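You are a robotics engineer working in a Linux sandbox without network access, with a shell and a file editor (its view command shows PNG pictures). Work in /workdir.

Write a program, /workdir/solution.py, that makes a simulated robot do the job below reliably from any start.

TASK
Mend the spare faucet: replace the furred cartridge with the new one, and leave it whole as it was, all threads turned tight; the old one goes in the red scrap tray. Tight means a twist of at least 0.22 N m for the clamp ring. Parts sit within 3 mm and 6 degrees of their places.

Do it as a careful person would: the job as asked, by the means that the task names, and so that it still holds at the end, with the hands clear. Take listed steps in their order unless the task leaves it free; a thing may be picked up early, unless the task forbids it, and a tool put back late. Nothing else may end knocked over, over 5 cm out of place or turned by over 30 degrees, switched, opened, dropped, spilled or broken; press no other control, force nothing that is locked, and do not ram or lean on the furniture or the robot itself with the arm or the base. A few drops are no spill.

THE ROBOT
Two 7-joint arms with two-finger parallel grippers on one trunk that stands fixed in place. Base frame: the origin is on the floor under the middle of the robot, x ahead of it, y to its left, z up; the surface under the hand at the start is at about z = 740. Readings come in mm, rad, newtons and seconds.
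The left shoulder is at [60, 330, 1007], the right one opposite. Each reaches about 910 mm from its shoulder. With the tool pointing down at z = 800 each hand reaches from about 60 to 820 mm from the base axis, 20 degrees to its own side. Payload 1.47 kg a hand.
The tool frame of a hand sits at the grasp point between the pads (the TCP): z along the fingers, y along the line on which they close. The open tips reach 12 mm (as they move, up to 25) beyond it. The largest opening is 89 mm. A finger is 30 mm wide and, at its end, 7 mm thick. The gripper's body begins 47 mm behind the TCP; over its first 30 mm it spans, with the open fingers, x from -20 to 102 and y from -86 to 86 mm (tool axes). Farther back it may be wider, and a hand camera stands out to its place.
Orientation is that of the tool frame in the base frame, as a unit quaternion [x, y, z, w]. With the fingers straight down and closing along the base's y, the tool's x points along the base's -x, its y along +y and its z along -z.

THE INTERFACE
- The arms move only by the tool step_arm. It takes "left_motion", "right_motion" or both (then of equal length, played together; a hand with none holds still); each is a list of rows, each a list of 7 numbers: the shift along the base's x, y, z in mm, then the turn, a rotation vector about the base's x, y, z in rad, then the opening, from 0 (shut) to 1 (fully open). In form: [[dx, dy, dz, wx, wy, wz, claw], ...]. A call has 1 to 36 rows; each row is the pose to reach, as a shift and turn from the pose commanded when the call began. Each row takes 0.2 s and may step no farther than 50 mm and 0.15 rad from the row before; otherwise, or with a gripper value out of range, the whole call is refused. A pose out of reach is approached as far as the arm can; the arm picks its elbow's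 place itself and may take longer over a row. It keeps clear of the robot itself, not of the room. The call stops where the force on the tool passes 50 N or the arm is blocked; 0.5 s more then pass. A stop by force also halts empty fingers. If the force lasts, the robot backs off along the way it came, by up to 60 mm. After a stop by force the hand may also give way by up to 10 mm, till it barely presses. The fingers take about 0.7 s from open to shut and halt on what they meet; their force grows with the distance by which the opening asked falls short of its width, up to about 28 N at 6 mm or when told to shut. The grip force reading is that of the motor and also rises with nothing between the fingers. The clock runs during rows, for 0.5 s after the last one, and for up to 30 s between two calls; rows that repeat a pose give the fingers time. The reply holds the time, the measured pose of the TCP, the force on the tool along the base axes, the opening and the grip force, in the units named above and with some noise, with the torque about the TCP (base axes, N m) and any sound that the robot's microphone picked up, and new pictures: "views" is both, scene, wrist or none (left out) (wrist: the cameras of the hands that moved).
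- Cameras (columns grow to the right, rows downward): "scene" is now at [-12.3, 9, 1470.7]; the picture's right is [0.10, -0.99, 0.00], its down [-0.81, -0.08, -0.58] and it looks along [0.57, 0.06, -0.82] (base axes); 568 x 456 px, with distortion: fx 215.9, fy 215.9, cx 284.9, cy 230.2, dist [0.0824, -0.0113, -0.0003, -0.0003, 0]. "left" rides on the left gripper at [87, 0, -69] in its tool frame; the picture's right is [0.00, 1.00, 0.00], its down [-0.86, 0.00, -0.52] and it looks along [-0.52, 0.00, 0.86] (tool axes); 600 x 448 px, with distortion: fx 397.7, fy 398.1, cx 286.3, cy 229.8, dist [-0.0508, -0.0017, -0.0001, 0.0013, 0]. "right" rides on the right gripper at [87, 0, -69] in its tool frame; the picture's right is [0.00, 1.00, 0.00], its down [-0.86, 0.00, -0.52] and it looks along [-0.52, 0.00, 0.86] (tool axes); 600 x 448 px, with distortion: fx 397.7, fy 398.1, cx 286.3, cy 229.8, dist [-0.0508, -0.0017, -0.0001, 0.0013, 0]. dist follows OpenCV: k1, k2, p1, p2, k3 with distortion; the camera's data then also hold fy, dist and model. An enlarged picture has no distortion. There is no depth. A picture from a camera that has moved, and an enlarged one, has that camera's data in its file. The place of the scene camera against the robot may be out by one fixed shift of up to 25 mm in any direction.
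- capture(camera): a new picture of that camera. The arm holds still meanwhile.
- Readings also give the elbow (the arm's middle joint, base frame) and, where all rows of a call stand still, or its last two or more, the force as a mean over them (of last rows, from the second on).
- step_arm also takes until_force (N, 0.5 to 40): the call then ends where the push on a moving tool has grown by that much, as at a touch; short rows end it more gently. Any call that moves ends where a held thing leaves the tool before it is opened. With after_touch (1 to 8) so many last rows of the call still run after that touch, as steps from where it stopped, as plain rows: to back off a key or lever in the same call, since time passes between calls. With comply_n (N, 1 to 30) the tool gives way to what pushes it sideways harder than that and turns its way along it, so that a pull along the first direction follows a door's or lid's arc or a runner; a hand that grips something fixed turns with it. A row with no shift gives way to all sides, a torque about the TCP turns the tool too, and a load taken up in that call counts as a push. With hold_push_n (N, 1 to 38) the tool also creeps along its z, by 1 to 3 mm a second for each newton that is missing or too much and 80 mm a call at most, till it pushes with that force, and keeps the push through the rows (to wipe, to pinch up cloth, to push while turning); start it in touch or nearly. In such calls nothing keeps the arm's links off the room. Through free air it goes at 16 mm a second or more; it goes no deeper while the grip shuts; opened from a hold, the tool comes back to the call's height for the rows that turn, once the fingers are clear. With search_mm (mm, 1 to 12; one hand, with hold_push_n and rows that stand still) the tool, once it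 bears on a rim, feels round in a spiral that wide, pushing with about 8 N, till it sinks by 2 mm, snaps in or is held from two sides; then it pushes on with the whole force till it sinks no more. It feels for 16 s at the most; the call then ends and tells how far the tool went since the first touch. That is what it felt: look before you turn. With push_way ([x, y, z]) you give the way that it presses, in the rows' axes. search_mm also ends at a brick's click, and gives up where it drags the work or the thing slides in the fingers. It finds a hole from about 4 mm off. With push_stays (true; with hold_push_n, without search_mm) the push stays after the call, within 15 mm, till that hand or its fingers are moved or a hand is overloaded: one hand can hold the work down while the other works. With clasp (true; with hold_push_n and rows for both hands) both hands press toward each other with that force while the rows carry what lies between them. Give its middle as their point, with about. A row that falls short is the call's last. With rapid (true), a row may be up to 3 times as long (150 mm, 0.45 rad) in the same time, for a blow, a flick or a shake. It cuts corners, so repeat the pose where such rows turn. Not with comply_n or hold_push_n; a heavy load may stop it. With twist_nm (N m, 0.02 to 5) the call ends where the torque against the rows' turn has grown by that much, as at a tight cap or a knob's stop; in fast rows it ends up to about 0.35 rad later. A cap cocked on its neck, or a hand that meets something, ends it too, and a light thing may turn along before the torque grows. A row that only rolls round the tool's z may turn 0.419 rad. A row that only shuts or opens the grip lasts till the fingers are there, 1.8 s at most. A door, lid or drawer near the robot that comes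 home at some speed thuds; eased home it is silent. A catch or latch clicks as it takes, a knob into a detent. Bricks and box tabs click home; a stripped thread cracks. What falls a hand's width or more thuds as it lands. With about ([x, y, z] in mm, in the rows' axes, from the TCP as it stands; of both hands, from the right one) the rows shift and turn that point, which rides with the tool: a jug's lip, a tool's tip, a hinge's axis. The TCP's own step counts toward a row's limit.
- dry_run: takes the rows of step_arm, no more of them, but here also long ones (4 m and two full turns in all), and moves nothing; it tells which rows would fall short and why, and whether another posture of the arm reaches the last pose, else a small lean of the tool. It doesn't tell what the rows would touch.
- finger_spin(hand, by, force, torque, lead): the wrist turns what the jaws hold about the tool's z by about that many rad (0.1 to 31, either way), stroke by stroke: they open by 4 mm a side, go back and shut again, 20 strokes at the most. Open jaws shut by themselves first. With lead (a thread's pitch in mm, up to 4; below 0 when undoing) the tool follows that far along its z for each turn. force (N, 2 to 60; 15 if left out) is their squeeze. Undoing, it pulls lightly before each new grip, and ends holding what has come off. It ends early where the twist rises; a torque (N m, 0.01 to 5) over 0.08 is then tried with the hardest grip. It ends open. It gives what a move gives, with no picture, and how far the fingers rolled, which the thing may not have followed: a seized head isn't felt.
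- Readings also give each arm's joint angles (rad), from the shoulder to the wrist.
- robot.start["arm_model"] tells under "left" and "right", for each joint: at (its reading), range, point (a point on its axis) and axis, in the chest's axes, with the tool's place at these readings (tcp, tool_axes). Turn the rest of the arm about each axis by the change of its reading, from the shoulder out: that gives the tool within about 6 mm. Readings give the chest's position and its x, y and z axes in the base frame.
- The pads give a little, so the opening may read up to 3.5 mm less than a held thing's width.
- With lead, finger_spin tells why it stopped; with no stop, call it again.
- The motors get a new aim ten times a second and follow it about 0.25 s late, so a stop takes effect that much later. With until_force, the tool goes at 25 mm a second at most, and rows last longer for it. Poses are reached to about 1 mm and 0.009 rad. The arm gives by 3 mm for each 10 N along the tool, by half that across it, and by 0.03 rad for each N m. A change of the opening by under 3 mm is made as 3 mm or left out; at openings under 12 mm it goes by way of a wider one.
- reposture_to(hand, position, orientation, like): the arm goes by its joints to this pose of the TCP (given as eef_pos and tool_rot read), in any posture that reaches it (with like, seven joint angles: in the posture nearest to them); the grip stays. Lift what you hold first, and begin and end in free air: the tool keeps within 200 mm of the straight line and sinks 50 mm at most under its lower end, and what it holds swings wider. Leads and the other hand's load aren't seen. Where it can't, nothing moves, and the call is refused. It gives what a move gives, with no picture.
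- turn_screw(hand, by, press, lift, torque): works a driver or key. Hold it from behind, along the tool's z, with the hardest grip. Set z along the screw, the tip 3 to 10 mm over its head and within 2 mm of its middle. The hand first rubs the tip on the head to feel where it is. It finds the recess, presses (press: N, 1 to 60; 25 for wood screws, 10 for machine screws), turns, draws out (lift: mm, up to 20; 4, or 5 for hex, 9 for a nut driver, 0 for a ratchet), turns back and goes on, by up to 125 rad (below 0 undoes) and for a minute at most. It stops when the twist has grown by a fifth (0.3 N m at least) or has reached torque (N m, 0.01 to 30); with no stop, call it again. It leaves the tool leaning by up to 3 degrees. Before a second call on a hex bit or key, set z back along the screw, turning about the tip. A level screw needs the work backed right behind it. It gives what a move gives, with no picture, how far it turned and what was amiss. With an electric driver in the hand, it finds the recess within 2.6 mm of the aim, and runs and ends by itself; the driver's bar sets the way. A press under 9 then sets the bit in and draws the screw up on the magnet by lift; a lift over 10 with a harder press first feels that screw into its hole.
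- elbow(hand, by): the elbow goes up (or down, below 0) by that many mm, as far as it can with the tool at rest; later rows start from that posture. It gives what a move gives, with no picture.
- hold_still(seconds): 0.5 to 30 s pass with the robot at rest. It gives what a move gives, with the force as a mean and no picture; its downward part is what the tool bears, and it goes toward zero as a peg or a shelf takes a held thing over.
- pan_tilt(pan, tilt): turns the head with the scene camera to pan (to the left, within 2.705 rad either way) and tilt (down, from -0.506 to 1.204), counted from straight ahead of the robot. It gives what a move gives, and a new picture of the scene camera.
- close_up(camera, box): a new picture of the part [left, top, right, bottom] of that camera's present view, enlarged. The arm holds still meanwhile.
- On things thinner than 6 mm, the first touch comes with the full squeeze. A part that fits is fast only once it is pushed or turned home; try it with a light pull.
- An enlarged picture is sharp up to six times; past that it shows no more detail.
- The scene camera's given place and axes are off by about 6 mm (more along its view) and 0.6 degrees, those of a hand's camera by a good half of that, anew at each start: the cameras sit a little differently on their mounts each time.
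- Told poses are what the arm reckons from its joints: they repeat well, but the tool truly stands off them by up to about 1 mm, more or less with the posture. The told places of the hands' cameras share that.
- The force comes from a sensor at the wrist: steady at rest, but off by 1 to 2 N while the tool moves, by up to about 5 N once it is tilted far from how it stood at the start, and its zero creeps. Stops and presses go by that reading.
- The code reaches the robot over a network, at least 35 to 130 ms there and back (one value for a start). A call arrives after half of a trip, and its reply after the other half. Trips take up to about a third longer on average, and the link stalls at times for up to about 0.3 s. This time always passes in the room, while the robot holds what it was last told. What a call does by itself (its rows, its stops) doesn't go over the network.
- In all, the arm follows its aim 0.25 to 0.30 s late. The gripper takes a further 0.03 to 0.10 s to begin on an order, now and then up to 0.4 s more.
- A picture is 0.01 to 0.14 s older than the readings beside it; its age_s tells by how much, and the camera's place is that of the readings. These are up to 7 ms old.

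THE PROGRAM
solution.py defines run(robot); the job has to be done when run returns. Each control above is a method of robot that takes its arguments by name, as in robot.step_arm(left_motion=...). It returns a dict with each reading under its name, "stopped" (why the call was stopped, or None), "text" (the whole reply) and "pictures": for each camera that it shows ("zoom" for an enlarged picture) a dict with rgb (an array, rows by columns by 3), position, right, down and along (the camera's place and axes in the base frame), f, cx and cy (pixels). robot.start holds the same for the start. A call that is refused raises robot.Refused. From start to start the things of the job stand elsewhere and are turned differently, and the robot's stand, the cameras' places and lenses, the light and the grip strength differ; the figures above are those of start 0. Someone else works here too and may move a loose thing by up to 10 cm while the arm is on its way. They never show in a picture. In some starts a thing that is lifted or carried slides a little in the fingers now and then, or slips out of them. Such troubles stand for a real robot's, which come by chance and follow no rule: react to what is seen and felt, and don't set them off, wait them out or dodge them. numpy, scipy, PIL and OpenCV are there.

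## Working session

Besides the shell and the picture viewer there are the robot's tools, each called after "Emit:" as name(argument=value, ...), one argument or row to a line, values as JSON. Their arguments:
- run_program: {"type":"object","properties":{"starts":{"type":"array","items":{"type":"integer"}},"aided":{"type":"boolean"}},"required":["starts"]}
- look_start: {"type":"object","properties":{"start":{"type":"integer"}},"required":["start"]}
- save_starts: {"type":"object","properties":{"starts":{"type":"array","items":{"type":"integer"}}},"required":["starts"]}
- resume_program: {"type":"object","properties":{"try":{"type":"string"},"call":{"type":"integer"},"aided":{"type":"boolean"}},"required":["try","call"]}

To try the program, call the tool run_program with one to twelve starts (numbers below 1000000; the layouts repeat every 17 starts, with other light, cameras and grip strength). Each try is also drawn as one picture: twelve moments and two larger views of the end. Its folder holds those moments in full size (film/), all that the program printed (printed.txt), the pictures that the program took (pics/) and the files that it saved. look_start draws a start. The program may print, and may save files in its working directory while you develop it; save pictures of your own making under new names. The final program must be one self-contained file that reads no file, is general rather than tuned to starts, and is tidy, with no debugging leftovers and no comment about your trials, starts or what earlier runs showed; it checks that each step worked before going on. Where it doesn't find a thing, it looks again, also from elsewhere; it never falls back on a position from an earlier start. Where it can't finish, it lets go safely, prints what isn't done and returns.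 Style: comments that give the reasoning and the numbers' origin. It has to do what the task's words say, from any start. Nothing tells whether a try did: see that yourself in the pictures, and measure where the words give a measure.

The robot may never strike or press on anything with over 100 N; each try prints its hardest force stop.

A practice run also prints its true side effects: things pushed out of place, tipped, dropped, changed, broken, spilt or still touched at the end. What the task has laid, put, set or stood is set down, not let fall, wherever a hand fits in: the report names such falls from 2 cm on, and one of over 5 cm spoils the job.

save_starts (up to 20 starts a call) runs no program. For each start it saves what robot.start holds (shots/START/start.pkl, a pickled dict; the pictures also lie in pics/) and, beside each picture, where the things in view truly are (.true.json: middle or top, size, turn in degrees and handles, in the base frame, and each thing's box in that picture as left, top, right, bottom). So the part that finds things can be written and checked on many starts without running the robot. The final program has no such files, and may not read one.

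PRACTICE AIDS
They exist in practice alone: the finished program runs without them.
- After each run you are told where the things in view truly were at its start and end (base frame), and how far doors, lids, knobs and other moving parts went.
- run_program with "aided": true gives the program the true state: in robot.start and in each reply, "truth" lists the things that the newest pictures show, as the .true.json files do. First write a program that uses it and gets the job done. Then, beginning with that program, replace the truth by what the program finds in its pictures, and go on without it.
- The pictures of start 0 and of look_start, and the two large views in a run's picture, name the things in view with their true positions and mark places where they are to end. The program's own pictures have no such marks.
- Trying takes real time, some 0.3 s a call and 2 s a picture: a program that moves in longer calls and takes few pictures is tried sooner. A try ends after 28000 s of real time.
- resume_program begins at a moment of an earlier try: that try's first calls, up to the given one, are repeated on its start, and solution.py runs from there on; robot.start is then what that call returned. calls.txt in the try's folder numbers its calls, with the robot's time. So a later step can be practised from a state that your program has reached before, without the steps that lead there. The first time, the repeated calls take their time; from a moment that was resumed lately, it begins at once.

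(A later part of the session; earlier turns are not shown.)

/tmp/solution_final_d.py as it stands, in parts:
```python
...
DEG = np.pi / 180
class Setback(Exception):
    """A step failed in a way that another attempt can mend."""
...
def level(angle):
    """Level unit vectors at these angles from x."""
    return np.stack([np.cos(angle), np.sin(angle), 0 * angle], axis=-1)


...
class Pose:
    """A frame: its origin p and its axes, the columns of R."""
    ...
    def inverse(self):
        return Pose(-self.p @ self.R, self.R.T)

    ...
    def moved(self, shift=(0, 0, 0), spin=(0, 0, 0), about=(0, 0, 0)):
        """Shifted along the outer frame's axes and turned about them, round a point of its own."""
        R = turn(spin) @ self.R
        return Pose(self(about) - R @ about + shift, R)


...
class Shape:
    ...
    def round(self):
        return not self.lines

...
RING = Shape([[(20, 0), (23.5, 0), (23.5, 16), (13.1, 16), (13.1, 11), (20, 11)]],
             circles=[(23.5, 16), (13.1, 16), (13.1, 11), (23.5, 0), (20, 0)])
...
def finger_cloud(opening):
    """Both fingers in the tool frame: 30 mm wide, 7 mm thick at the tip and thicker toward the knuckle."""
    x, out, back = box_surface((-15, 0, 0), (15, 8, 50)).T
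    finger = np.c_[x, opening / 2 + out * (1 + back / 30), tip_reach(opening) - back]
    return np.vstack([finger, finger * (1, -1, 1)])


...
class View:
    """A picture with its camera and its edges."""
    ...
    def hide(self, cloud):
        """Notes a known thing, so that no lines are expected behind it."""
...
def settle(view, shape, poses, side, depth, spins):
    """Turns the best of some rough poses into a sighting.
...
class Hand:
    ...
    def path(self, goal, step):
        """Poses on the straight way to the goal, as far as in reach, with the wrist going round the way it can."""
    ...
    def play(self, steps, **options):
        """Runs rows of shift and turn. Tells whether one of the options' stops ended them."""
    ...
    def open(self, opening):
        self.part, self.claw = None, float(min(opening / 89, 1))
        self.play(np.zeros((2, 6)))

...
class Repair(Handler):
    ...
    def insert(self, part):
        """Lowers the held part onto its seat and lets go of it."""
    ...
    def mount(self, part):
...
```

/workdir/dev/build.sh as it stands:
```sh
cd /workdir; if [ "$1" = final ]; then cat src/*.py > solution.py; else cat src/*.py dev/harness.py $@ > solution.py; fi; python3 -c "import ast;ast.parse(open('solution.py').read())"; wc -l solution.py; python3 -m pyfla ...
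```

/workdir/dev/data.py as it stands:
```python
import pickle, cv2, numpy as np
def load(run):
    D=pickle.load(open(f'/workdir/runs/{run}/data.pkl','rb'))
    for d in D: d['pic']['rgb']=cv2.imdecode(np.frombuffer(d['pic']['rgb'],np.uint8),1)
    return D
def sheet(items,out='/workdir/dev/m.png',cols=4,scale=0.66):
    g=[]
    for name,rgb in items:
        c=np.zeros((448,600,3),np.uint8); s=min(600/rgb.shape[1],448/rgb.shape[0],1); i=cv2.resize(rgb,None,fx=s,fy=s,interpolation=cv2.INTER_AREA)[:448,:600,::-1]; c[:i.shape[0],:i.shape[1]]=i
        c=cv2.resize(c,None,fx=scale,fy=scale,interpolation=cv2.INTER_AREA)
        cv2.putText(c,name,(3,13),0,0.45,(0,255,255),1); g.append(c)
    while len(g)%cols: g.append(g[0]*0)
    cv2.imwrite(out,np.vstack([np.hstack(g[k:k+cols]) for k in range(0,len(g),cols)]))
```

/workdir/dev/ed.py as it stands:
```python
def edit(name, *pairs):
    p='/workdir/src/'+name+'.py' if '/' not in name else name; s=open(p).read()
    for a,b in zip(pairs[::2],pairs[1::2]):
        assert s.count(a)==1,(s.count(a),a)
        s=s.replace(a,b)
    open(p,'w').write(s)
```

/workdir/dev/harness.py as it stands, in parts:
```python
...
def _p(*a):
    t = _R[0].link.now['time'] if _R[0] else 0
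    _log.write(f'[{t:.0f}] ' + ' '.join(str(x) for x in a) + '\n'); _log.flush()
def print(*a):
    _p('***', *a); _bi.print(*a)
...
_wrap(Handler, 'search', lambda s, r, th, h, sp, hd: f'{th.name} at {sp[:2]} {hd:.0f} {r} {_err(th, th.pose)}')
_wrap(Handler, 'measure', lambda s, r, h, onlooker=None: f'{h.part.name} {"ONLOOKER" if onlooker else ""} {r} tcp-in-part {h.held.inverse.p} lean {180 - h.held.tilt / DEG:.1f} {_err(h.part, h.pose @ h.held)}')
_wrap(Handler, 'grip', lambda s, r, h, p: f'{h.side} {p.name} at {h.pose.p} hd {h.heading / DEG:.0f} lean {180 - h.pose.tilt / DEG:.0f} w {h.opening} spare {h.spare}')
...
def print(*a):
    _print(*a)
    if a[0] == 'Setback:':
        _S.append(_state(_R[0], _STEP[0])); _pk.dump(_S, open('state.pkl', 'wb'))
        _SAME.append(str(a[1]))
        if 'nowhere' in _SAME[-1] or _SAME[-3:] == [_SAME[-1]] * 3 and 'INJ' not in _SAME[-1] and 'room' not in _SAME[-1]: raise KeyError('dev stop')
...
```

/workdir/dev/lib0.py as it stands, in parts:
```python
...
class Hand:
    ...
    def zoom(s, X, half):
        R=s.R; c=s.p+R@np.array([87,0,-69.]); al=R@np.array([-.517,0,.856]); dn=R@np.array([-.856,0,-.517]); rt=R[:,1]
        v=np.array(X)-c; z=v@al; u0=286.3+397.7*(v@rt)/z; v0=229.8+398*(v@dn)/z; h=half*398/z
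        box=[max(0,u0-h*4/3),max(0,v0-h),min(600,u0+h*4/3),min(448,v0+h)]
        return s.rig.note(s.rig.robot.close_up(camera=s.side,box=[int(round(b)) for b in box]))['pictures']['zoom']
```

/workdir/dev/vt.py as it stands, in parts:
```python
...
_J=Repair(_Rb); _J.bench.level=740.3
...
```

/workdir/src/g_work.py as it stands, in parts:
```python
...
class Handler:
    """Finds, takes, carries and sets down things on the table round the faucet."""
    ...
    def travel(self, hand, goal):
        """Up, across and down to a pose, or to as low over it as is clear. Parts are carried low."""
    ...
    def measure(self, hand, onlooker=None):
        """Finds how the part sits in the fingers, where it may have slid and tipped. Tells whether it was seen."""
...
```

```bash
cd /workdir; cat > dev/t59.py <<'E'
import cv2,numpy as np,json,sys,glob,os
run,lo,hi=sys.argv[1],float(sys.argv[2]),float(sys.argv[3])
calls=[l.split() for l in open(f'{run}/calls.txt') if l[0].isdigit()]
cu=[c for c in calls if c[-1]=='close_up']; fs=sorted(glob.glob(f'{run}/pics/*zoom.png'),key=lambda f:int(os.path.basename(f).split('_')[0])); ims=[]
for c,f in zip(cu,fs):
    if lo<=float(c[1])<=hi:
        j=json.load(open(f[:-3]+'json')); print(c[0],c[1],os.path.basename(f),j['position'],np.round(j['along'],2))
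        im=(255*(cv2.resize(cv2.imread(f),(400,300))/255.)**0.75).astype(np.uint8); cv2.putText(im,f'{c[0]} {c[1]}s',(3,16),0,0.6,(0,255,255)); ims.append(im)
while len(ims)%4: ims.append(ims[0]*0)
cv2.imwrite('dev/m.png',np.vstack([np.hstack(ims[k:k+4]) for k in range(0,len(ims),4)]))
print(';'.join(' '.join((c[0],c[1],c[-1][:5])) for c in calls if lo<=float(c[1])<=hi))
E
python3 dev/t59.py runs/060_start94107 385 545
```

```text
229 402.4 266_zoom.png [618.5, -77.7, 1013.3] [-0.01 -0.52 -0.86]
231 403.8 268_zoom.png [616.2, -41.8, 999.3] [ 0.01 -0.52 -0.86]
237 434.1 275_zoom.png [606.3, -37.5, 934.9] [ 0.01 -0.51 -0.86]
247 457.3 285_zoom.png [618.0, -41.8, 1014.1] [ 0.   -0.52 -0.86]
250 463.6 288_zoom.png [618.9, -216.4, 1015.0] [-0.01  0.52 -0.85]
253 470.0 291_zoom.png [616.8, -52.3, 1094.0] [-0.   -0.52 -0.86]
254 472.7 292_zoom.png [616.9, -52.1, 1094.4] [-0.01 -0.52 -0.86]
256 474.9 295_zoom.png [600.6, -27.1, 1013.6] [ 0.   -0.52 -0.85]
258 476.0 297_zoom.png [606.9, -13.0, 1014.2] [ 0.   -0.52 -0.85]
259 480.1 298_zoom.png [606.6, -12.9, 1014.4] [ 0.   -0.52 -0.85]
261 482.9 300_zoom.png [602.4, -26.9, 981.0] [ 0.   -0.52 -0.85]
283 526.8 324_zoom.png [600.0, -62.9, 1014.9] [ 0.   -0.52 -0.85]
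285 528.1 326_zoom.png [600.7, -28.2, 999.0] [ 0.   -0.52 -0.85]
221 385.1 step_;222 386.4 step_;223 391.2 step_;224 392.8 step_;225 394.6 step_;226 395.4 step_;227 399.0 step_;228 402.3 step_;229 402.4 close;230 403.8 step_;231 403.8 close;232 404.9 step_;233 412.3 step_;234 429.4 step_;235 432.0 hold_;236 434.0 step_;237 434.1 close;238 436.2 step_;239 438.8 hold_;240 439.9 step_;241 443.1 step_;242 446.9 step_;243 448.0 pan_t;244 452.6 step_;245 454.2 step_;246 457.2 step_;247 457.3 close;248 462.2 step_;249 463.6 step_;250 463.6 close;251 468.7 step_;252 469.9 step_;253 470.0 close;254 472.7 close;255 474.8 step_;256 474.9 close;257 476.0 step_;258 476.0 close;259 480.1 close;260 482.9 step_;261 482.9 close;262 485.8 step_;263 486.9 step_;264 490.1 step_;265 491.6 step_;266 493.2 step_;267 494.3 step_;268 496.5 step_;269 497.3 step_;270 498.7 step_;271 505.6 step_;272 507.1 step_;273 508.2 step_;274 511.4 step_;275 512.2 step_;276 513.8 step_;277 517.8 step_;278 520.1 step_;279 521.9 step_;280 523.3 step_;281 524.1 step_;282 526.7 step_;283 526.8 close;284 528.1 step_;285 528.1 close;286 529.2 step_;287 537.2 step_;288 538.4 step_;289 539.6 step_;290 541.1 step_;291 541.9 step_;292 543.5 step_
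```

View /workdir/dev/m.png

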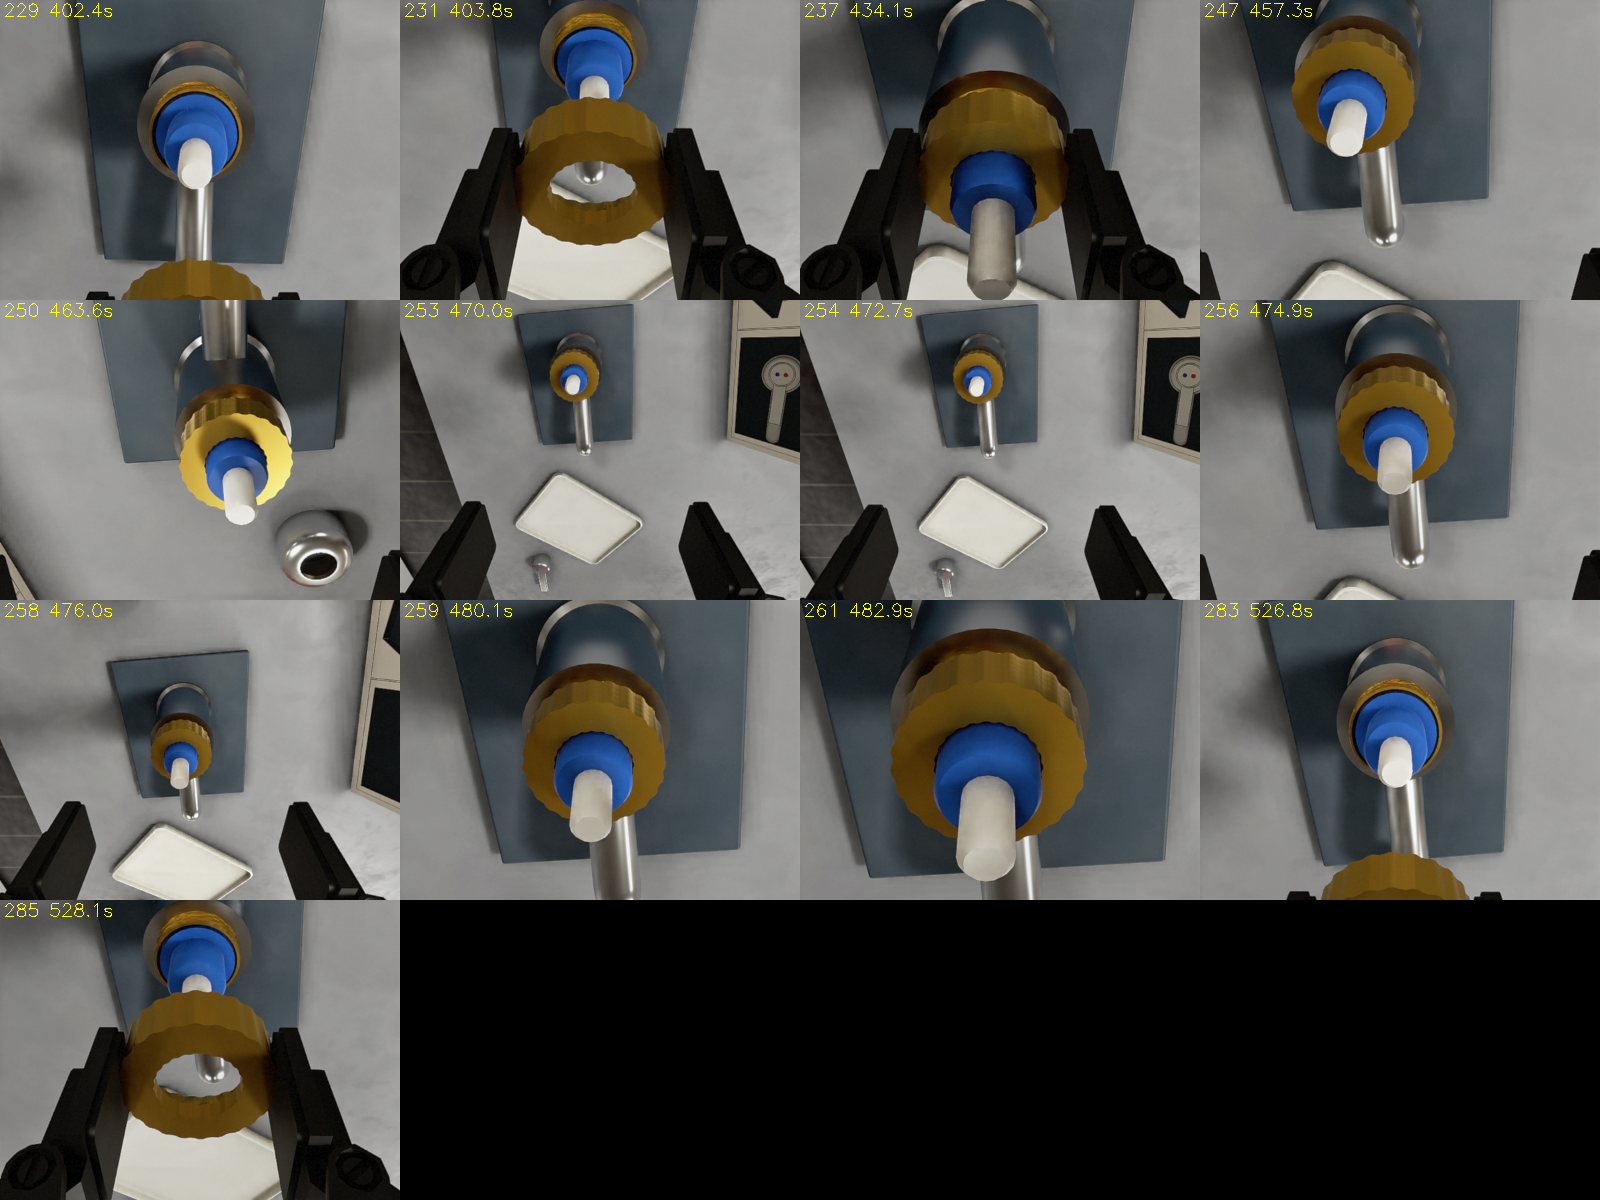

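```bash
cd /workdir; cat > solution.py <<'E'
import numpy as np
def show(tag,r):
    print(tag, r.get('stopped'), [r[k] for k in ('time','right_eef_pos','right_tool_rot','right_ft_force','right_torque','right_gripper_width')], [l for l in r['text'].split('\n') if l.startswith('heard') or 'touch' in l])
    for t in r.get('truth',[]) or []:
        if t['name'] in ('spare faucet','clamp ring','new cartridge'): print('   ',t['name'],t.get('centre'),t.get('yaw'),t.get('tilt'),t.get('foot_top_z'))
def run(robot):
    show('start',robot.start)
    show('still',robot.step_arm(right_motion=[[0]*7]*3,views='wrist'))
    show('search',robot.step_arm(right_motion=[[0]*7]*3,hold_push_n=8,search_mm=3,push_way=[0,0,-1],views='wrist'))
    show('back',robot.step_arm(right_motion=[[0,0,5*k,0,0,0,0] for k in range(1,13)],until_force=20,views='wrist'))
E
```

```text
(no output)
```

Emit:
resume_program(
  try="060_start94107",
  call=233,
  aided=true,
)

```text
start 94107: the program ran to its end; ended at 427 s after 3 calls; force stops 0; side effects: spare ring is still touched; picture: runs/061_start94107/film.png
truly, at the start (base frame, mm): spare faucet middle [616.0, -164.0, 790.0], turned -91.0 degrees; new cartridge middle [609.0, -381.0, 783.0], turned -127.0 degrees; dome cover middle [617.0, -129.0, 844.0], turned -91.0 degrees; faucet lever middle [616.0, -162.0, 878.0], turned -91.0 degrees; scrap tray top [571.0, 192.0, 744.0], turned -89.0 degrees
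truly, at the end (base frame, mm): spare faucet middle [614.0, -163.0, 790.0], turned -90.0 degrees; new cartridge middle [615.0, -128.0, 845.0], turned -124.0 degrees; clamp ring middle [615.0, -128.0, 903.0], turned -135.0 degrees; dome cover middle [530.0, 20.0, 755.0], turned -91.0 degrees; faucet lever middle [510.0, -570.0, 754.0], turned -89.0 degrees; furred cartridge middle [571.0, 192.0, 783.0], turned -92.0 degrees; scrap tray top [571.0, 192.0, 744.0], turned -89.0 degrees; faucet leaflet middle [874.0, -11.0, 873.0], turned -76.0 degrees; white parts tray middle [593.0, -419.0, 747.0], turned -127.0 degrees; red scrap tray middle [571.0, 192.0, 755.0], turned -89.0 degrees
start stopped in row 34 (right hand): the force on the tool changed by as much as was asked; the commanded pose now lies on the row's line, as far along as the tool got [412.3, [616.7, -128.7, 865.8], [0.708, 0.706, 0.005, 0.0], [-0.5, 0.6, 0.1], [-0.09, -0.07, -0.03], 45.5] []
    spare faucet [616.0, -164.0, 790.0] -91.0 0 [740.0, 840.0]
    new cartridge [617.0, -129.0, 845.0] -125.0 0 [806.0, 884.0]
still None [413.4, [616.7, -128.7, 865.8], [0.708, 0.706, 0.005, 0.0], [-0.2, 0.8, 0.2], [-0.11, -0.02, -0.03], 45.5] []
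    spare faucet [616.0, -164.0, 790.0] -91.0 0 [740.0, 840.0]
    new cartridge [617.0, -129.0, 845.0] -125.0 0 [806.0, 884.0]
    clamp ring [617.0, -129.0, 842.0] -135.0 0 [834.0, 850.0]
search stopped in row 3 (right hand): it sank and bears again, or is held from two sides; the commanded pose is now the measured one [423.9, [614.5, -128.3, 864.8], [0.704, 0.71, 0.009, -0.002], [-0.1, 0.2, 0.1], [-0.13, -0.08, -0.02], 45.5] ['the right tool went since the first touch: [-2.3, 0.6, -1.0]']
    spare faucet [614.0, -163.0, 790.0] -90.0 0 [740.0, 840.0]
    new cartridge [615.0, -128.0, 845.0] -124.0 0 [806.0, 884.0]
    clamp ring [615.0, -128.0, 842.0] -135.0 0 [834.0, 850.0]
back None [426.9, [614.6, -128.2, 925.3], [0.704, 0.71, 0.011, -0.001], [-0.4, 0.4, -0.6], [-0.06, -0.06, -0.02], 45.5] []
    spare faucet [614.0, -163.0, 790.0] -90.0 0 [740.0, 840.0]
    new cartridge [615.0, -128.0, 845.0] -124.0 0 [806.0, 884.0]
    clamp ring [615.0, -128.0, 903.0] -135.0 0 [895.0, 911.0]
```

```bash
cd /workdir; cp /tmp/solution_final_d.py solution.py; ls runs/061_start94107/pics; cat > dev/t60.py <<'E'
exec(open('/workdir/dev/vt.py').read())
import json
r='/workdir/runs/060_start94107/pics/'; mount=_J.right.mount
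for n in (268,275,326):
    j=json.load(open(f'{r}{n}_zoom.json')); j['rgb']=cv2.imread(f'{r}{n}_zoom.png')[...,::-1]
    v=View(j); tool=v.camera@mount.inverse; v.hide(tool(finger_cloud(46)))
    S=[]
    for tip in range(-10,11,10):
      for z in (22,28,34):
        pose=(tool@Pose((0,0,z),np.diag([-1.,1,-1]))).moved(spin=tool.R@(0,tip*DEG,0),about=8*Z)
        S.append(settle(v,RING,[pose],6,4,AXES))
    for best in sorted(S,key=lambda s:-s.weight)[:4]:
        held=tool.inverse@best.pose
        print(n,'ring tilt',round(best.pose.tilt/DEG),'w',round(best.weight,1),held.p)
E
python3 dev/t60.py
```

```text
272_right.json
272_right.png
273_right.json
273_right.png
275_right.json
275_right.png
268 ring tilt 0 w 5.2 [-1.07 -2.24 26.59]
268 ring tilt 0 w 5.1 [-1.04 -2.24 26.57]
268 ring tilt 0 w 5.1 [-1.09 -2.24 26.61]
268 ring tilt 0 w 5.0 [-1.17 -2.25 26.67]
275 ring tilt 0 w 2.9 [-0.4  -2.04 30.48]
275 ring tilt 0 w 2.9 [-0.4  -2.04 30.48]
275 ring tilt 0 w 2.9 [-0.41 -2.04 30.48]
275 ring tilt 7 w 1.7 [-1.49 -1.5  35.28]
326 ring tilt 1 w 5.1 [ 0.51 -2.28 27.67]
326 ring tilt 1 w 5.1 [ 0.82 -2.21 27.41]
326 ring tilt 1 w 5.1 [ 0.83 -2.21 27.41]
326 ring tilt 1 w 5.1 [ 0.49 -2.27 27.69]
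```

```bash
cd /workdir; python3 - <<'E'
import sys,re; sys.path.insert(0,'dev')
from ed import edit
edit('h_job','''        # Heights are seen to 2 mm. The clearances are 0.5 to 1.5 mm, and a rim holds a part up by 5 mm or more.
        if hand.pose.p[2] > goal.p[2] + 3.5:
            hand.play(np.zeros((3, 6)), hold_push_n=8, search_mm=3, push_way=[0, 0, -1])
        if hand.pose.p[2] > goal.p[2] + 3.5:
            raise Setback(f"the {part.name} doesn't go down to its seat")
''','''
        def held_up():
            """Heights are seen to 2 mm, and a rim holds a part up by 5 mm or more."""
            return (hand.pose @ hand.held).p[2] > seat[2] + 3.5

        if held_up():  # it may only have slid in the fingers; feeling round with a seated part would drag the faucet
            self.measure(hand)
        if held_up():  # the clearances are 0.5 to 1.5 mm
            hand.play(np.zeros((3, 6)), hold_push_n=8, search_mm=3, push_way=[0, 0, -1])
        if held_up():
            raise Setback(f"the {part.name} doesn't go down to its seat")
''')
E
cat > dev/x9.py <<'E'
_bring = Handler.bring
_MODE = [None]
def _br(self, hand, place):
    import sys
    goal, seen = _bring(self, hand, place)
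    if sys._getframe(1).f_code.co_name == 'insert' and not self.setbacks:
        if _MODE[0] is None: _MODE[0] = 'slide' if self.faucet.pose.p[0] < 560 else 'rim'
        if _MODE[0] == 'slide':
            d = self.random.uniform(4.5, 8); hand.held = hand.held.moved(-d * Z); goal = goal.moved(-d * Z); _p('INJ slide', d)
        else:
            d = 2.6 * level(self.random.uniform(0, 7)); goal = goal.moved(d); self.travel(hand, goal); _p('INJ rim', d)
    return goal, seen
Handler.bring = _br
E
bash dev/build.sh dev/x9.py; awk 'length>120' src/*.py
```

```text
1740 solution.py
```

Emit:
run_program(
  starts=[94107,94102,94105,94108,94109,94111],
  aided=true,
)

```text
start 94107: the program ran to its end; ended at 638 s after 348 calls; force stops 0; side effects: none; picture: runs/062_start94107/film.png
truly, at the start (base frame, mm): spare faucet middle [616.0, -164.0, 790.0], turned -91.0 degrees; new cartridge middle [609.0, -381.0, 783.0], turned -127.0 degrees; dome cover middle [617.0, -129.0, 844.0], turned -91.0 degrees; faucet lever middle [616.0, -162.0, 878.0], turned -91.0 degrees; scrap tray top [571.0, 192.0, 744.0], turned -89.0 degrees
truly, at the end (base frame, mm): spare faucet middle [616.0, -164.0, 790.0], turned -91.0 degrees; new cartridge middle [617.0, -128.0, 845.0], turned -125.0 degrees; dome cover middle [617.0, -129.0, 844.0], turned -92.0 degrees; faucet lever middle [617.0, -162.0, 878.0], turned -91.0 degrees; furred cartridge middle [570.0, 194.0, 783.0], turned -95.0 degrees; scrap tray top [571.0, 192.0, 744.0], turned -89.0 degrees; white parts tray middle [593.0, -419.0, 747.0], turned -127.0 degrees

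start 94102: the program ran to its end; ended at 606 s after 336 calls; force stops 0; side effects: none; picture: runs/062_start94102/film.png
truly, at the start (base frame, mm): spare faucet middle [479.0, -39.0, 790.0], turned -95.0 degrees; new cartridge middle [475.0, -272.0, 783.0], turned -101.0 degrees; dome cover middle [482.0, -4.0, 844.0], turned -95.0 degrees; faucet lever middle [479.0, -37.0, 878.0], turned -95.0 degrees; scrap tray top [533.0, 299.0, 744.0], turned -95.0 degrees; red scrap tray middle [533.0, 299.0, 755.0], turned -95.0 degrees; white parts tray middle [477.0, -314.0, 747.0], turned -101.0 degrees
truly, at the end (base frame, mm): spare faucet middle [479.0, -39.0, 790.0], turned -95.0 degrees; dome cover middle [482.0, -4.0, 844.0], turned -98.0 degrees; faucet lever middle [478.0, -37.0, 878.0], turned -97.0 degrees; furred cartridge middle [534.0, 298.0, 783.0], turned -95.0 degrees; scrap tray top [533.0, 299.0, 744.0], turned -95.0 degrees; white parts tray middle [477.0, -314.0, 747.0], turned -101.0 degrees; red scrap tray middle [533.0, 299.0, 755.0], turned -95.0 degrees

start 94105: the program ran to its end; ended at 597 s after 342 calls; force stops 0; side effects: none; picture: runs/062_start94105/film.png
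truly, at the start (base frame, mm): spare faucet middle [527.0, -178.0, 790.0], turned -104.0 degrees; new cartridge middle [418.0, -369.0, 783.0], turned -98.0 degrees; dome cover middle [536.0, -144.0, 844.0], turned -104.0 degrees; faucet lever middle [527.0, -176.0, 878.0], turned -104.0 degrees; scrap tray top [532.0, 210.0, 744.0], turned -107.0 degrees; red scrap tray middle [532.0, 210.0, 755.0], turned -107.0 degrees
truly, at the end (base frame, mm): spare faucet middle [527.0, -178.0, 790.0], turned -104.0 degrees; dome cover middle [536.0, -144.0, 844.0], turned -105.0 degrees; faucet lever middle [528.0, -176.0, 878.0], turned -104.0 degrees; furred cartridge middle [532.0, 212.0, 783.0], turned -105.0 degrees; scrap tray top [532.0, 210.0, 744.0], turned -107.0 degrees; white parts tray middle [423.0, -410.0, 747.0], turned -98.0 degrees

start 94108: the program ran to its end; ended at 624 s after 340 calls; force stops 0; side effects: none; picture: runs/062_start94108/film.png
truly, at the start (base frame, mm): spare faucet middle [677.0, -117.0, 790.0], turned -89.0 degrees; new cartridge middle [567.0, -293.0, 783.0], turned -87.0 degrees; dome cover middle [677.0, -82.0, 844.0], turned -89.0 degrees; faucet lever middle [677.0, -115.0, 878.0], turned -89.0 degrees; scrap tray top [682.0, 264.0, 744.0], turned -90.0 degrees
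truly, at the end (base frame, mm): spare faucet middle [677.0, -117.0, 790.0], turned -89.0 degrees; new cartridge middle [677.0, -82.0, 845.0], turned -87.0 degrees; dome cover middle [677.0, -82.0, 844.0], turned -88.0 degrees; faucet lever middle [677.0, -115.0, 878.0], turned -90.0 degrees; furred cartridge middle [682.0, 264.0, 783.0], turned -90.0 degrees; scrap tray top [682.0, 264.0, 744.0], turned -90.0 degrees; white parts tray middle [579.0, -333.0, 747.0], turned -87.0 degrees

start 94109: the program ran to its end; ended at 631 s after 345 calls; force stops 0; side effects: none; picture: runs/062_start94109/film.png
truly, at the start (base frame, mm): spare faucet middle [605.0, -43.0, 790.0], turned -89.0 degrees; new cartridge middle [617.0, -303.0, 783.0], turned -81.0 degrees; dome cover middle [605.0, -8.0, 844.0], turned -89.0 degrees; faucet lever middle [605.0, -41.0, 878.0], turned -89.0 degrees; scrap tray top [572.0, 290.0, 744.0], turned -88.0 degrees
truly, at the end (base frame, mm): spare faucet middle [605.0, -43.0, 790.0], turned -89.0 degrees; new cartridge middle [605.0, -8.0, 845.0], turned -81.0 degrees; dome cover middle [605.0, -8.0, 844.0], turned -89.0 degrees; faucet lever middle [605.0, -41.0, 878.0], turned -90.0 degrees; furred cartridge middle [573.0, 289.0, 783.0], turned -83.0 degrees; scrap tray top [572.0, 290.0, 744.0], turned -88.0 degrees

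start 94111: the program ran to its end; ended at 661 s after 364 calls; force stops 0; side effects: none; picture: runs/062_start94111/film.png
truly, at the start (base frame, mm): spare faucet middle [453.0, -99.0, 790.0], turned -104.0 degrees; new cartridge middle [395.0, -355.0, 783.0], turned -84.0 degrees; dome cover middle [461.0, -65.0, 844.0], turned -104.0 degrees; faucet lever middle [453.0, -97.0, 878.0], turned -104.0 degrees; scrap tray top [489.0, 258.0, 744.0], turned -106.0 degrees; white parts tray middle [409.0, -394.0, 747.0], turned -84.0 degrees
truly, at the end (base frame, mm): spare faucet middle [453.0, -99.0, 790.0], turned -103.0 degrees; dome cover middle [461.0, -65.0, 844.0], turned -104.0 degrees; faucet lever middle [453.0, -97.0, 878.0], turned -103.0 degrees; furred cartridge middle [488.0, 257.0, 783.0], turned -102.0 degrees; scrap tray top [489.0, 258.0, 744.0], turned -106.0 degrees; white parts tray middle [409.0, -394.0, 747.0], turned -84.0 degrees; red scrap tray middle [489.0, 258.0, 755.0], turned -106.0 degrees
Setback: the clamp ring slipped out of the fingers
```

```bash
cd /workdir; for r in runs/062*; do echo == $r; awk '/INJ/{p=1} p{print} /insert|\*\*\*/{p=0}' $r/log.txt | sed 's/tcp-in-part//; s/; the commanded.*//; s/stopped in row . (right hand)://; s/cpu.*//' | cut -c1-170; done
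```

```text
== runs/062_start94102
[371] INJ slide 6.999546097396241
[377] measure new cartridge  True  [-0.6  0.  62.7] lean 1.3 err [-0.8  0.3 -0. ] tilt 1.2/1 0.50/153 
[379] insert new cartridge off seat [-0.7 -0.5  0.2] 
[410] INJ slide 7.979807285294557
[418] measure clamp ring  True  [ 0.1 -0.  24.6] lean 0.1 err [-0.1  0.2  0.8] tilt 0.4/0 0.51/149 
[420] insert clamp ring off seat [ 0.2 -0.5  5.1] 
[513] INJ slide 5.530786173972762
[522] measure dome cover  True  [-0.3  0.3 24.3] lean 0.8 err [-0.8  0.3  0.2] tilt 0.3/1 0.60/167 
[524] insert dome cover off seat [ 0.5 -0.5  2. ] 
[568] INJ slide 6.61990996308111
[573] measure lever  True  [ 0.3 -0.1 25.7] lean 1.1 err [ 0.5  1.  -0.2] tilt 0.4/1 yaw 1.5 0.64/235 
[576] insert lever off seat [-0.5 -0.1  2.3] 
== runs/062_start94105
[375] INJ slide 4.765872410710629
[382] measure new cartridge  True  [-0.1 -1.4 62.5] lean 0.5 err [0.4 1.9 0.2] tilt 0.9/0 0.52/167 
[383] insert new cartridge off seat [-1.  -0.2  0.3] 
[408] INJ slide 5.4821555709846
[416] measure clamp ring  True  [ 0.3  1.6 25. ] lean 0.3 err [0.3 1.6 1. ] tilt 0.6/0 0.54/149 
[418] insert clamp ring off seat [-1.2 -0.6  5.1] 
[511] INJ slide 7.523959959023654
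[520] measure dome cover  True  [ 0.2 -0.6 24. ] lean 0.1 err [ 0.3  1.5 -0.1] tilt 0.4/0 0.72/140 
[522] insert dome cover off seat [-0.3 -0.2  1.5] 
[560] INJ slide 6.147709697399433
[566] measure lever  True  [ 0.6 -0.  26. ] lean 0.4 err [0.1 1.9 0.5] tilt 0.2/0 yaw -0.6 0.69/224 
[568] insert lever off seat [-0.5 -0.2  1.7] 
== runs/062_start94107
[370] INJ rim [-0.3  2.6  0. ]
[374] measure new cartridge  True  [-0.5 -0.5 63. ] lean 0.8 err [ 0.2 -0.   0.5] tilt 0.7/0 0.62/214 
[396] insert new cartridge off seat [-1.9  0.5  0.5] 
[426] INJ rim [ 2.5 -0.8  0. ]
[433] measure clamp ring  True  [ 0.6  0.3 27.9] lean 0.7 err [0.8 0.2 0.3] tilt 0.4/0 0.63/164 
[440]    STOP  it sank and bears again, or is held from two sides
[442] insert clamp ring off seat [0.5 0.4 4.3] 
[540] INJ rim [1.3 2.2 0. ]
[547] measure dome cover  True  [ 0.5 -0.  25. ] lean 0.4 err [0.3 0.9 1.3] tilt 0.1/0 0.68/187 
[552]    STOP  it sank and bears again, or is held from two sides
[553] insert dome cover off seat [-1.  -0.8  2. ] 
[598] INJ rim [0.4 2.6 0. ]
[602] measure lever  True  [ 0.2 -0.1 27. ] lean 3.3 err [ 0.2  0.3 -0.3] tilt 0.3/0 yaw -0.2 0.63/248 
[606]    STOP  it sank and bears again, or is held from two sides
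[608] insert lever off seat [-0.3 -0.2  1.5] 
== runs/062_start94108
[377] INJ rim [0.3 2.6 0. ]
[380] measure new cartridge  True  [ 0.3 -0.1 62.6] lean 0.4 err [-0.5 -0.9  0.5] tilt 0.4/1 0.69/210 
[388]    STOP  it sank and bears again, or is held from two sides
[389] insert new cartridge off seat [2.1 0.3 0.6] 
[421] INJ rim [2.2 1.4 0. ]
[428] measure clamp ring  True  [ 0.   0.7 24.2] lean 0.7 err [-0.1 -0.7  1.2] tilt 0.6/0 0.68/179 
[440]    STOP  it sank and bears again, or is held from two sides
[441] insert clamp ring off seat [-1.   0.4  3.5] 
[532] INJ rim [-0.7 -2.5  0. ]
[539] measure dome cover  True  [ 0.   0.3 23.5] lean 0.1 err [-0.2 -0.   1.5] tilt 0.5/0 0.69/201 
[543]    STOP  it sank and bears again, or is held from two sides
[544] insert dome cover off seat [0.4 0.6 2.8] 
[583] INJ rim [ 1.5 -2.1  0. ]
[586] measure lever  True  [-0.3  0.4 26.4] lean 0.2 err [-0.8 -0.8  1. ] tilt 0.1/0 yaw -1.3 0.65/245 
[592]    STOP  it sank and bears again, or is held from two sides
[593] insert lever off seat [0.5 0.5 1.6] 
== runs/062_start94109
[372] INJ rim [ 1.6 -2.1  0. ]
[376] measure new cartridge  True  [ 0.4  0.3 62.9] lean 1.1 err [ 0.3 -0.2  0.6] tilt 1.7/1 0.54/209 
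[385]    STOP  it sank and bears again, or is held from two sides
[386] insert new cartridge off seat [-0.9  0.8  0.6] 
[417] INJ rim [-2.6  0.1  0. ]
[424] measure clamp ring  True  [ 0.8  0.8 25.4] lean 0.4 err [ 0.1 -0.4  0.5] tilt 0.3/0 0.59/174 
[430]    STOP  it sank and bears again, or is held from two sides
[432] insert clamp ring off seat [-1.   0.   4.4] 
[526] INJ rim [-1.9  1.7  0. ]
[534] measure dome cover  True  [ 0.2 -0.3 23.8] lean 0.3 err [-0.1  0.3  1. ] tilt 1.2/0 0.66/182 
[546]    STOP  it sank and bears again, or is held from two sides
[547] insert dome cover off seat [-0.2  0.1  1.5] 
[589] INJ rim [-0.5 -2.5  0. ]
[593] measure lever  True  [-0.8 -0.4 27.7] lean 6.8 err [ 0.5 -0.3  0.5] tilt 0.1/0 yaw 0.8 0.62/246 
[598]    STOP  it sank and bears again, or is held from two sides
[600] insert lever off seat [-0.5  0.   1. ] 
== runs/062_start94111
[433] INJ slide 6.7051608089188885
[440] measure new cartridge  True  [ 0.6 -0.2 64.2] lean 0.9 err [-0.8  0.1  1.2] tilt 0.9/0 0.58/152 
[441] insert new cartridge off seat [-0.4 -0.2  0.8] 
[472] INJ slide 6.347172483985004
[480] measure clamp ring  True  [-0.9  0.5 24.4] lean 0.7 err [-1.   0.9  1.6] tilt 0.7/0 0.48/148 
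[482] insert clamp ring off seat [-0.8  0.   5.3] 
[571] INJ slide 7.914004031041898
[580] measure dome cover  True  [ 0.8  0.7 23.5] lean 3.3 err [-0.6  0.5  0.9] tilt 3.3/0 0.54/156 
[582] insert dome cover off seat [-1.2  0.6  2.1] 
[624] INJ slide 7.220180823938884
[629] measure lever  True  [-0.7  0.4 26.3] lean 0.7 err [0.1 0.5 1.7] tilt 0.2/0 yaw 0.5 0.66/247 
[632] insert lever off seat [-0.5  0.1  2.4] 
```

```bash
cd /workdir; bash dev/build.sh final; awk 'length>120' solution.py; md5sum solution.py; cp solution.py /tmp/solution_final_e.py; grep -c "_p(\|pickle\|open('" solution.py
```

```text
1589 solution.py
d1e31a7c4e84c8cf751730ccc21401ce  solution.py
0
```

Emit:
run_program(
  starts=[95201,95202,95203,95204,95205,95206,95207,95208,95209,95210,95211,95212],
)

```text
start 95201: the program ran to its end; ended at 1097 s after 523 calls; force stops 0; side effects: none; picture: runs/063_start95201/film.png
truly, at the start (base frame, mm): spare faucet middle [538.0, -5.0, 790.0], turned -65.0 degrees; new cartridge middle [537.0, -235.0, 783.0], turned -128.0 degrees; dome cover middle [523.0, 27.0, 844.0], turned -65.0 degrees; faucet lever middle [537.0, -3.0, 878.0], turned -65.0 degrees; scrap tray top [524.0, 364.0, 744.0], turned -83.0 degrees; white parts tray middle [520.0, -273.0, 747.0], turned -128.0 degrees
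truly, at the end (base frame, mm): spare faucet middle [538.0, -5.0, 790.0], turned -65.0 degrees; new cartridge middle [523.0, 27.0, 845.0], turned -125.0 degrees; dome cover middle [523.0, 27.0, 844.0], turned -113.0 degrees; faucet lever middle [537.0, -3.0, 878.0], turned -66.0 degrees; furred cartridge middle [526.0, 367.0, 783.0], turned -62.0 degrees; scrap tray top [524.0, 364.0, 744.0], turned -83.0 degrees; red scrap tray middle [524.0, 364.0, 755.0], turned -83.0 degrees; white parts tray middle [520.0, -273.0, 747.0], turned -128.0 degrees
Setback: the dome cover slipped out of the fingers
Setback: the fingers shut to 0 mm instead of 38
Setback: the lever doesn't go down to its seat
Setback: the lever slipped out of the fingers
Setback: the lever slipped out of the fingers

start 95202: the program ran to its end; ended at 614 s after 340 calls; force stops 0; side effects: none; picture: runs/063_start95202/film.png
truly, at the start (base frame, mm): spare faucet middle [630.0, -94.0, 790.0], turned -91.0 degrees; new cartridge middle [593.0, -342.0, 783.0], turned -105.0 degrees; dome cover middle [631.0, -59.0, 844.0], turned -91.0 degrees; faucet lever middle [630.0, -92.0, 878.0], turned -91.0 degrees; scrap tray top [681.0, 249.0, 744.0], turned -90.0 degrees
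truly, at the end (base frame, mm): spare faucet middle [630.0, -94.0, 790.0], turned -90.0 degrees; dome cover middle [630.0, -59.0, 844.0], turned -96.0 degrees; faucet lever middle [629.0, -92.0, 878.0], turned -91.0 degrees; furred cartridge middle [681.0, 252.0, 783.0], turned -91.0 degrees; scrap tray top [681.0, 249.0, 744.0], turned -90.0 degrees; white parts tray middle [592.0, -383.0, 747.0], turned -105.0 degrees

start 95203: the program ran to its end; ended at 589 s after 333 calls; force stops 0; side effects: none; picture: runs/063_start95203/film.png
truly, at the start (base frame, mm): spare faucet middle [584.0, -50.0, 790.0], turned -81.0 degrees; new cartridge middle [574.0, -242.0, 783.0], turned -76.0 degrees; dome cover middle [578.0, -15.0, 844.0], turned -81.0 degrees; faucet lever middle [583.0, -48.0, 878.0], turned -81.0 degrees; scrap tray top [573.0, 315.0, 744.0], turned -83.0 degrees; white parts tray middle [593.0, -279.0, 747.0], turned -76.0 degrees
truly, at the end (base frame, mm): spare faucet middle [584.0, -50.0, 790.0], turned -81.0 degrees; new cartridge middle [578.0, -15.0, 845.0], turned -76.0 degrees; dome cover middle [578.0, -15.0, 844.0], turned -82.0 degrees; faucet lever middle [584.0, -48.0, 878.0], turned -80.0 degrees; furred cartridge middle [571.0, 317.0, 783.0], turned -81.0 degrees; scrap tray top [573.0, 315.0, 744.0], turned -83.0 degrees; red scrap tray middle [573.0, 315.0, 755.0], turned -83.0 degrees

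start 95204: the program ran to its end; ended at 608 s after 339 calls; force stops 0; side effects: none; picture: runs/063_start95204/film.png
truly, at the start (base frame, mm): spare faucet middle [609.0, -63.0, 790.0], turned -83.0 degrees; new cartridge middle [542.0, -270.0, 783.0], turned -98.0 degrees; dome cover middle [604.0, -28.0, 844.0], turned -83.0 degrees; faucet lever middle [608.0, -61.0, 878.0], turned -83.0 degrees; scrap tray top [583.0, 308.0, 744.0], turned -89.0 degrees; white parts tray middle [546.0, -311.0, 747.0], turned -98.0 degrees
truly, at the end (base frame, mm): spare faucet middle [609.0, -62.0, 790.0], turned -83.0 degrees; new cartridge middle [604.0, -28.0, 845.0], turned -98.0 degrees; dome cover middle [604.0, -28.0, 844.0], turned -79.0 degrees; faucet lever middle [609.0, -60.0, 878.0], turned -81.0 degrees; furred cartridge middle [584.0, 306.0, 783.0], turned -83.0 degrees; scrap tray top [583.0, 308.0, 744.0], turned -89.0 degrees; white parts tray middle [546.0, -311.0, 747.0], turned -98.0 degrees

start 95205: the program ran to its end; ended at 896 s after 439 calls; force stops 0; side effects: none; picture: runs/063_start95205/film.png
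truly, at the start (base frame, mm): spare faucet middle [552.0, -102.0, 790.0], turned -93.0 degrees; new cartridge middle [493.0, -356.0, 783.0], turned -78.0 degrees; dome cover middle [554.0, -67.0, 844.0], turned -93.0 degrees; faucet lever middle [553.0, -100.0, 878.0], turned -93.0 degrees; scrap tray top [506.0, 246.0, 744.0], turned -89.0 degrees; white parts tray middle [511.0, -394.0, 747.0], turned -78.0 degrees; red scrap tray middle [506.0, 246.0, 755.0], turned -89.0 degrees
truly, at the end (base frame, mm): spare faucet middle [552.0, -102.0, 790.0], turned -93.0 degrees; new cartridge middle [555.0, -67.0, 845.0], turned -79.0 degrees; dome cover middle [554.0, -67.0, 844.0], turned -93.0 degrees; faucet lever middle [719.0, -142.0, 754.0], turned 87.0 degrees; furred cartridge middle [505.0, 246.0, 783.0], turned -97.0 degrees; scrap tray top [506.0, 246.0, 744.0], turned -89.0 degrees; white parts tray middle [511.0, -394.0, 747.0], turned -78.0 degrees; red scrap tray middle [506.0, 246.0, 755.0], turned -89.0 degrees
Setback: the lever slipped out of the fingers
Setback: the fingers shut to 0 mm instead of 17
Setback: the fingers shut to 0 mm instead of 17
Setback: the fingers shut to 0 mm instead of 17
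Setback: the fingers shut to 0 mm instead of 17
Setback: the fingers shut to 0 mm instead of 17
Setback: the fingers shut to 0 mm instead of 17
Setback: the fingers shut to 0 mm instead of 17
Not done: fit the lever; see that the furred cartridge is still in the tray; take the hands away

start 95206: the program ran to its end; ended at 625 s after 331 calls; force stops 0; side effects: none; picture: runs/063_start95206/film.png
truly, at the start (base frame, mm): spare faucet middle [637.0, -112.0, 790.0], turned -94.0 degrees; new cartridge middle [676.0, -338.0, 783.0], turned -90.0 degrees; dome cover middle [639.0, -77.0, 844.0], turned -94.0 degrees; faucet lever middle [637.0, -110.0, 878.0], turned -94.0 degrees; scrap tray top [682.0, 249.0, 744.0], turned -100.0 degrees
truly, at the end (base frame, mm): spare faucet middle [637.0, -112.0, 790.0], turned -94.0 degrees; new cartridge middle [640.0, -77.0, 845.0], turned -90.0 degrees; dome cover middle [640.0, -77.0, 844.0], turned -95.0 degrees; faucet lever middle [637.0, -110.0, 878.0], turned -95.0 degrees; furred cartridge middle [681.0, 247.0, 783.0], turned -100.0 degrees; scrap tray top [682.0, 249.0, 744.0], turned -100.0 degrees

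start 95207: the program ran to its end; ended at 823 s after 434 calls; force stops 0; side effects: none; picture: runs/063_start95207/film.png
truly, at the start (base frame, mm): spare faucet middle [479.0, -39.0, 790.0], turned -95.0 degrees; new cartridge middle [475.0, -272.0, 783.0], turned -101.0 degrees; dome cover middle [482.0, -4.0, 844.0], turned -95.0 degrees; faucet lever middle [479.0, -37.0, 878.0], turned -95.0 degrees; scrap tray top [533.0, 299.0, 744.0], turned -95.0 degrees; white parts tray middle [477.0, -313.0, 747.0], turned -101.0 degrees
truly, at the end (base frame, mm): spare faucet middle [477.0, -39.0, 790.0], turned -95.0 degrees; new cartridge middle [480.0, -4.0, 845.0], turned -102.0 degrees; dome cover middle [480.0, -4.0, 844.0], turned -97.0 degrees; faucet lever middle [477.0, -37.0, 878.0], turned -95.0 degrees; furred cartridge middle [533.0, 299.0, 783.0], turned -96.0 degrees; scrap tray top [533.0, 299.0, 744.0], turned -95.0 degrees; white parts tray middle [477.0, -313.0, 747.0], turned -101.0 degrees; red scrap tray middle [533.0, 299.0, 755.0], turned -95.0 degrees
Setback: the clamp ring doesn't sit right

start 95208: the program ran to its end; ended at 620 s after 331 calls; force stops 0; side effects: none; picture: runs/063_start95208/film.png
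truly, at the start (base frame, mm): spare faucet middle [535.0, 3.0, 790.0], turned -77.0 degrees; new cartridge middle [512.0, -253.0, 783.0], turned -64.0 degrees; dome cover middle [527.0, 37.0, 844.0], turned -77.0 degrees; faucet lever middle [535.0, 5.0, 878.0], turned -77.0 degrees; scrap tray top [535.0, 355.0, 744.0], turned -93.0 degrees; white parts tray middle [538.0, -284.0, 747.0], turned -64.0 degrees; red scrap tray middle [535.0, 355.0, 755.0], turned -93.0 degrees
truly, at the end (base frame, mm): spare faucet middle [535.0, 3.0, 790.0], turned -77.0 degrees; dome cover middle [527.0, 37.0, 844.0], turned -76.0 degrees; faucet lever middle [535.0, 5.0, 878.0], turned -76.0 degrees; furred cartridge middle [535.0, 357.0, 783.0], turned -77.0 degrees; scrap tray top [535.0, 355.0, 744.0], turned -93.0 degrees; red scrap tray middle [535.0, 355.0, 755.0], turned -93.0 degrees; white parts tray middle [538.0, -284.0, 747.0], turned -64.0 degrees

start 95209: the program ran to its end; ended at 737 s after 396 calls; force stops 0; side effects: none; picture: runs/063_start95209/film.png
truly, at the start (base frame, mm): spare faucet middle [662.0, -97.0, 790.0], turned -89.0 degrees; new cartridge middle [689.0, -342.0, 783.0], turned -93.0 degrees; dome cover middle [662.0, -62.0, 844.0], turned -89.0 degrees; faucet lever middle [662.0, -95.0, 878.0], turned -89.0 degrees; scrap tray top [630.0, 257.0, 744.0], turned -84.0 degrees
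truly, at the end (base frame, mm): spare faucet middle [662.0, -97.0, 790.0], turned -89.0 degrees; new cartridge middle [662.0, -62.0, 845.0], turned -95.0 degrees; dome cover middle [662.0, -62.0, 844.0], turned -46.0 degrees; faucet lever middle [663.0, -95.0, 878.0], turned -88.0 degrees; furred cartridge middle [631.0, 255.0, 783.0], turned -110.0 degrees; scrap tray top [630.0, 257.0, 744.0], turned -84.0 degrees
Setback: the furred cartridge slipped out of the fingers
Setback: the fingers shut to 0 mm instead of 54

start 95210: the program ran to its end; ended at 653 s after 368 calls; force stops 0; side effects: none; picture: runs/063_start95210/film.png
truly, at the start (base frame, mm): spare faucet middle [527.0, -178.0, 790.0], turned -104.0 degrees; new cartridge middle [418.0, -369.0, 783.0], turned -98.0 degrees; dome cover middle [536.0, -144.0, 844.0], turned -104.0 degrees; faucet lever middle [527.0, -176.0, 878.0], turned -104.0 degrees; scrap tray top [532.0, 210.0, 744.0], turned -107.0 degrees; white parts tray middle [423.0, -410.0, 747.0], turned -98.0 degrees; red scrap tray middle [532.0, 210.0, 755.0], turned -107.0 degrees
truly, at the end (base frame, mm): spare faucet middle [527.0, -178.0, 790.0], turned -104.0 degrees; dome cover middle [536.0, -144.0, 844.0], turned -105.0 degrees; faucet lever middle [528.0, -176.0, 878.0], turned -104.0 degrees; furred cartridge middle [532.0, 213.0, 783.0], turned -85.0 degrees; scrap tray top [532.0, 210.0, 744.0], turned -107.0 degrees; white parts tray middle [423.0, -410.0, 747.0], turned -98.0 degrees
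Setback: the furred cartridge slipped out of the fingers

start 95211: the program ran to its end; ended at 618 s after 337 calls; force stops 0; side effects: none; picture: runs/063_start95211/film.png
truly, at the start (base frame, mm): spare faucet middle [631.0, -7.0, 790.0], turned -89.0 degrees; new cartridge middle [595.0, -218.0, 783.0], turned -103.0 degrees; dome cover middle [631.0, 28.0, 844.0], turned -89.0 degrees; faucet lever middle [631.0, -5.0, 878.0], turned -89.0 degrees; scrap tray top [619.0, 360.0, 744.0], turned -81.0 degrees; white parts tray middle [595.0, -259.0, 747.0], turned -103.0 degrees
truly, at the end (base frame, mm): spare faucet middle [631.0, -7.0, 790.0], turned -89.0 degrees; new cartridge middle [631.0, 28.0, 845.0], turned -103.0 degrees; dome cover middle [631.0, 28.0, 844.0], turned -89.0 degrees; faucet lever middle [631.0, -5.0, 878.0], turned -90.0 degrees; furred cartridge middle [619.0, 363.0, 783.0], turned -89.0 degrees; scrap tray top [619.0, 360.0, 744.0], turned -81.0 degrees

start 95212: the program ran to its end; ended at 600 s after 335 calls; force stops 0; side effects: none; picture: runs/063_start95212/film.png
truly, at the start (base frame, mm): spare faucet middle [616.0, -164.0, 790.0], turned -91.0 degrees; new cartridge middle [609.0, -381.0, 783.0], turned -127.0 degrees; dome cover middle [617.0, -129.0, 844.0], turned -91.0 degrees; faucet lever middle [616.0, -162.0, 878.0], turned -91.0 degrees; scrap tray top [571.0, 192.0, 744.0], turned -89.0 degrees; red scrap tray middle [571.0, 192.0, 755.0], turned -89.0 degrees
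truly, at the end (base frame, mm): spare faucet middle [616.0, -164.0, 790.0], turned -91.0 degrees; dome cover middle [617.0, -129.0, 844.0], turned -92.0 degrees; faucet lever middle [617.0, -162.0, 878.0], turned -91.0 degrees; furred cartridge middle [571.0, 192.0, 783.0], turned -92.0 degrees; scrap tray top [571.0, 192.0, 744.0], turned -89.0 degrees; white parts tray middle [593.0, -419.0, 747.0], turned -127.0 degrees
```

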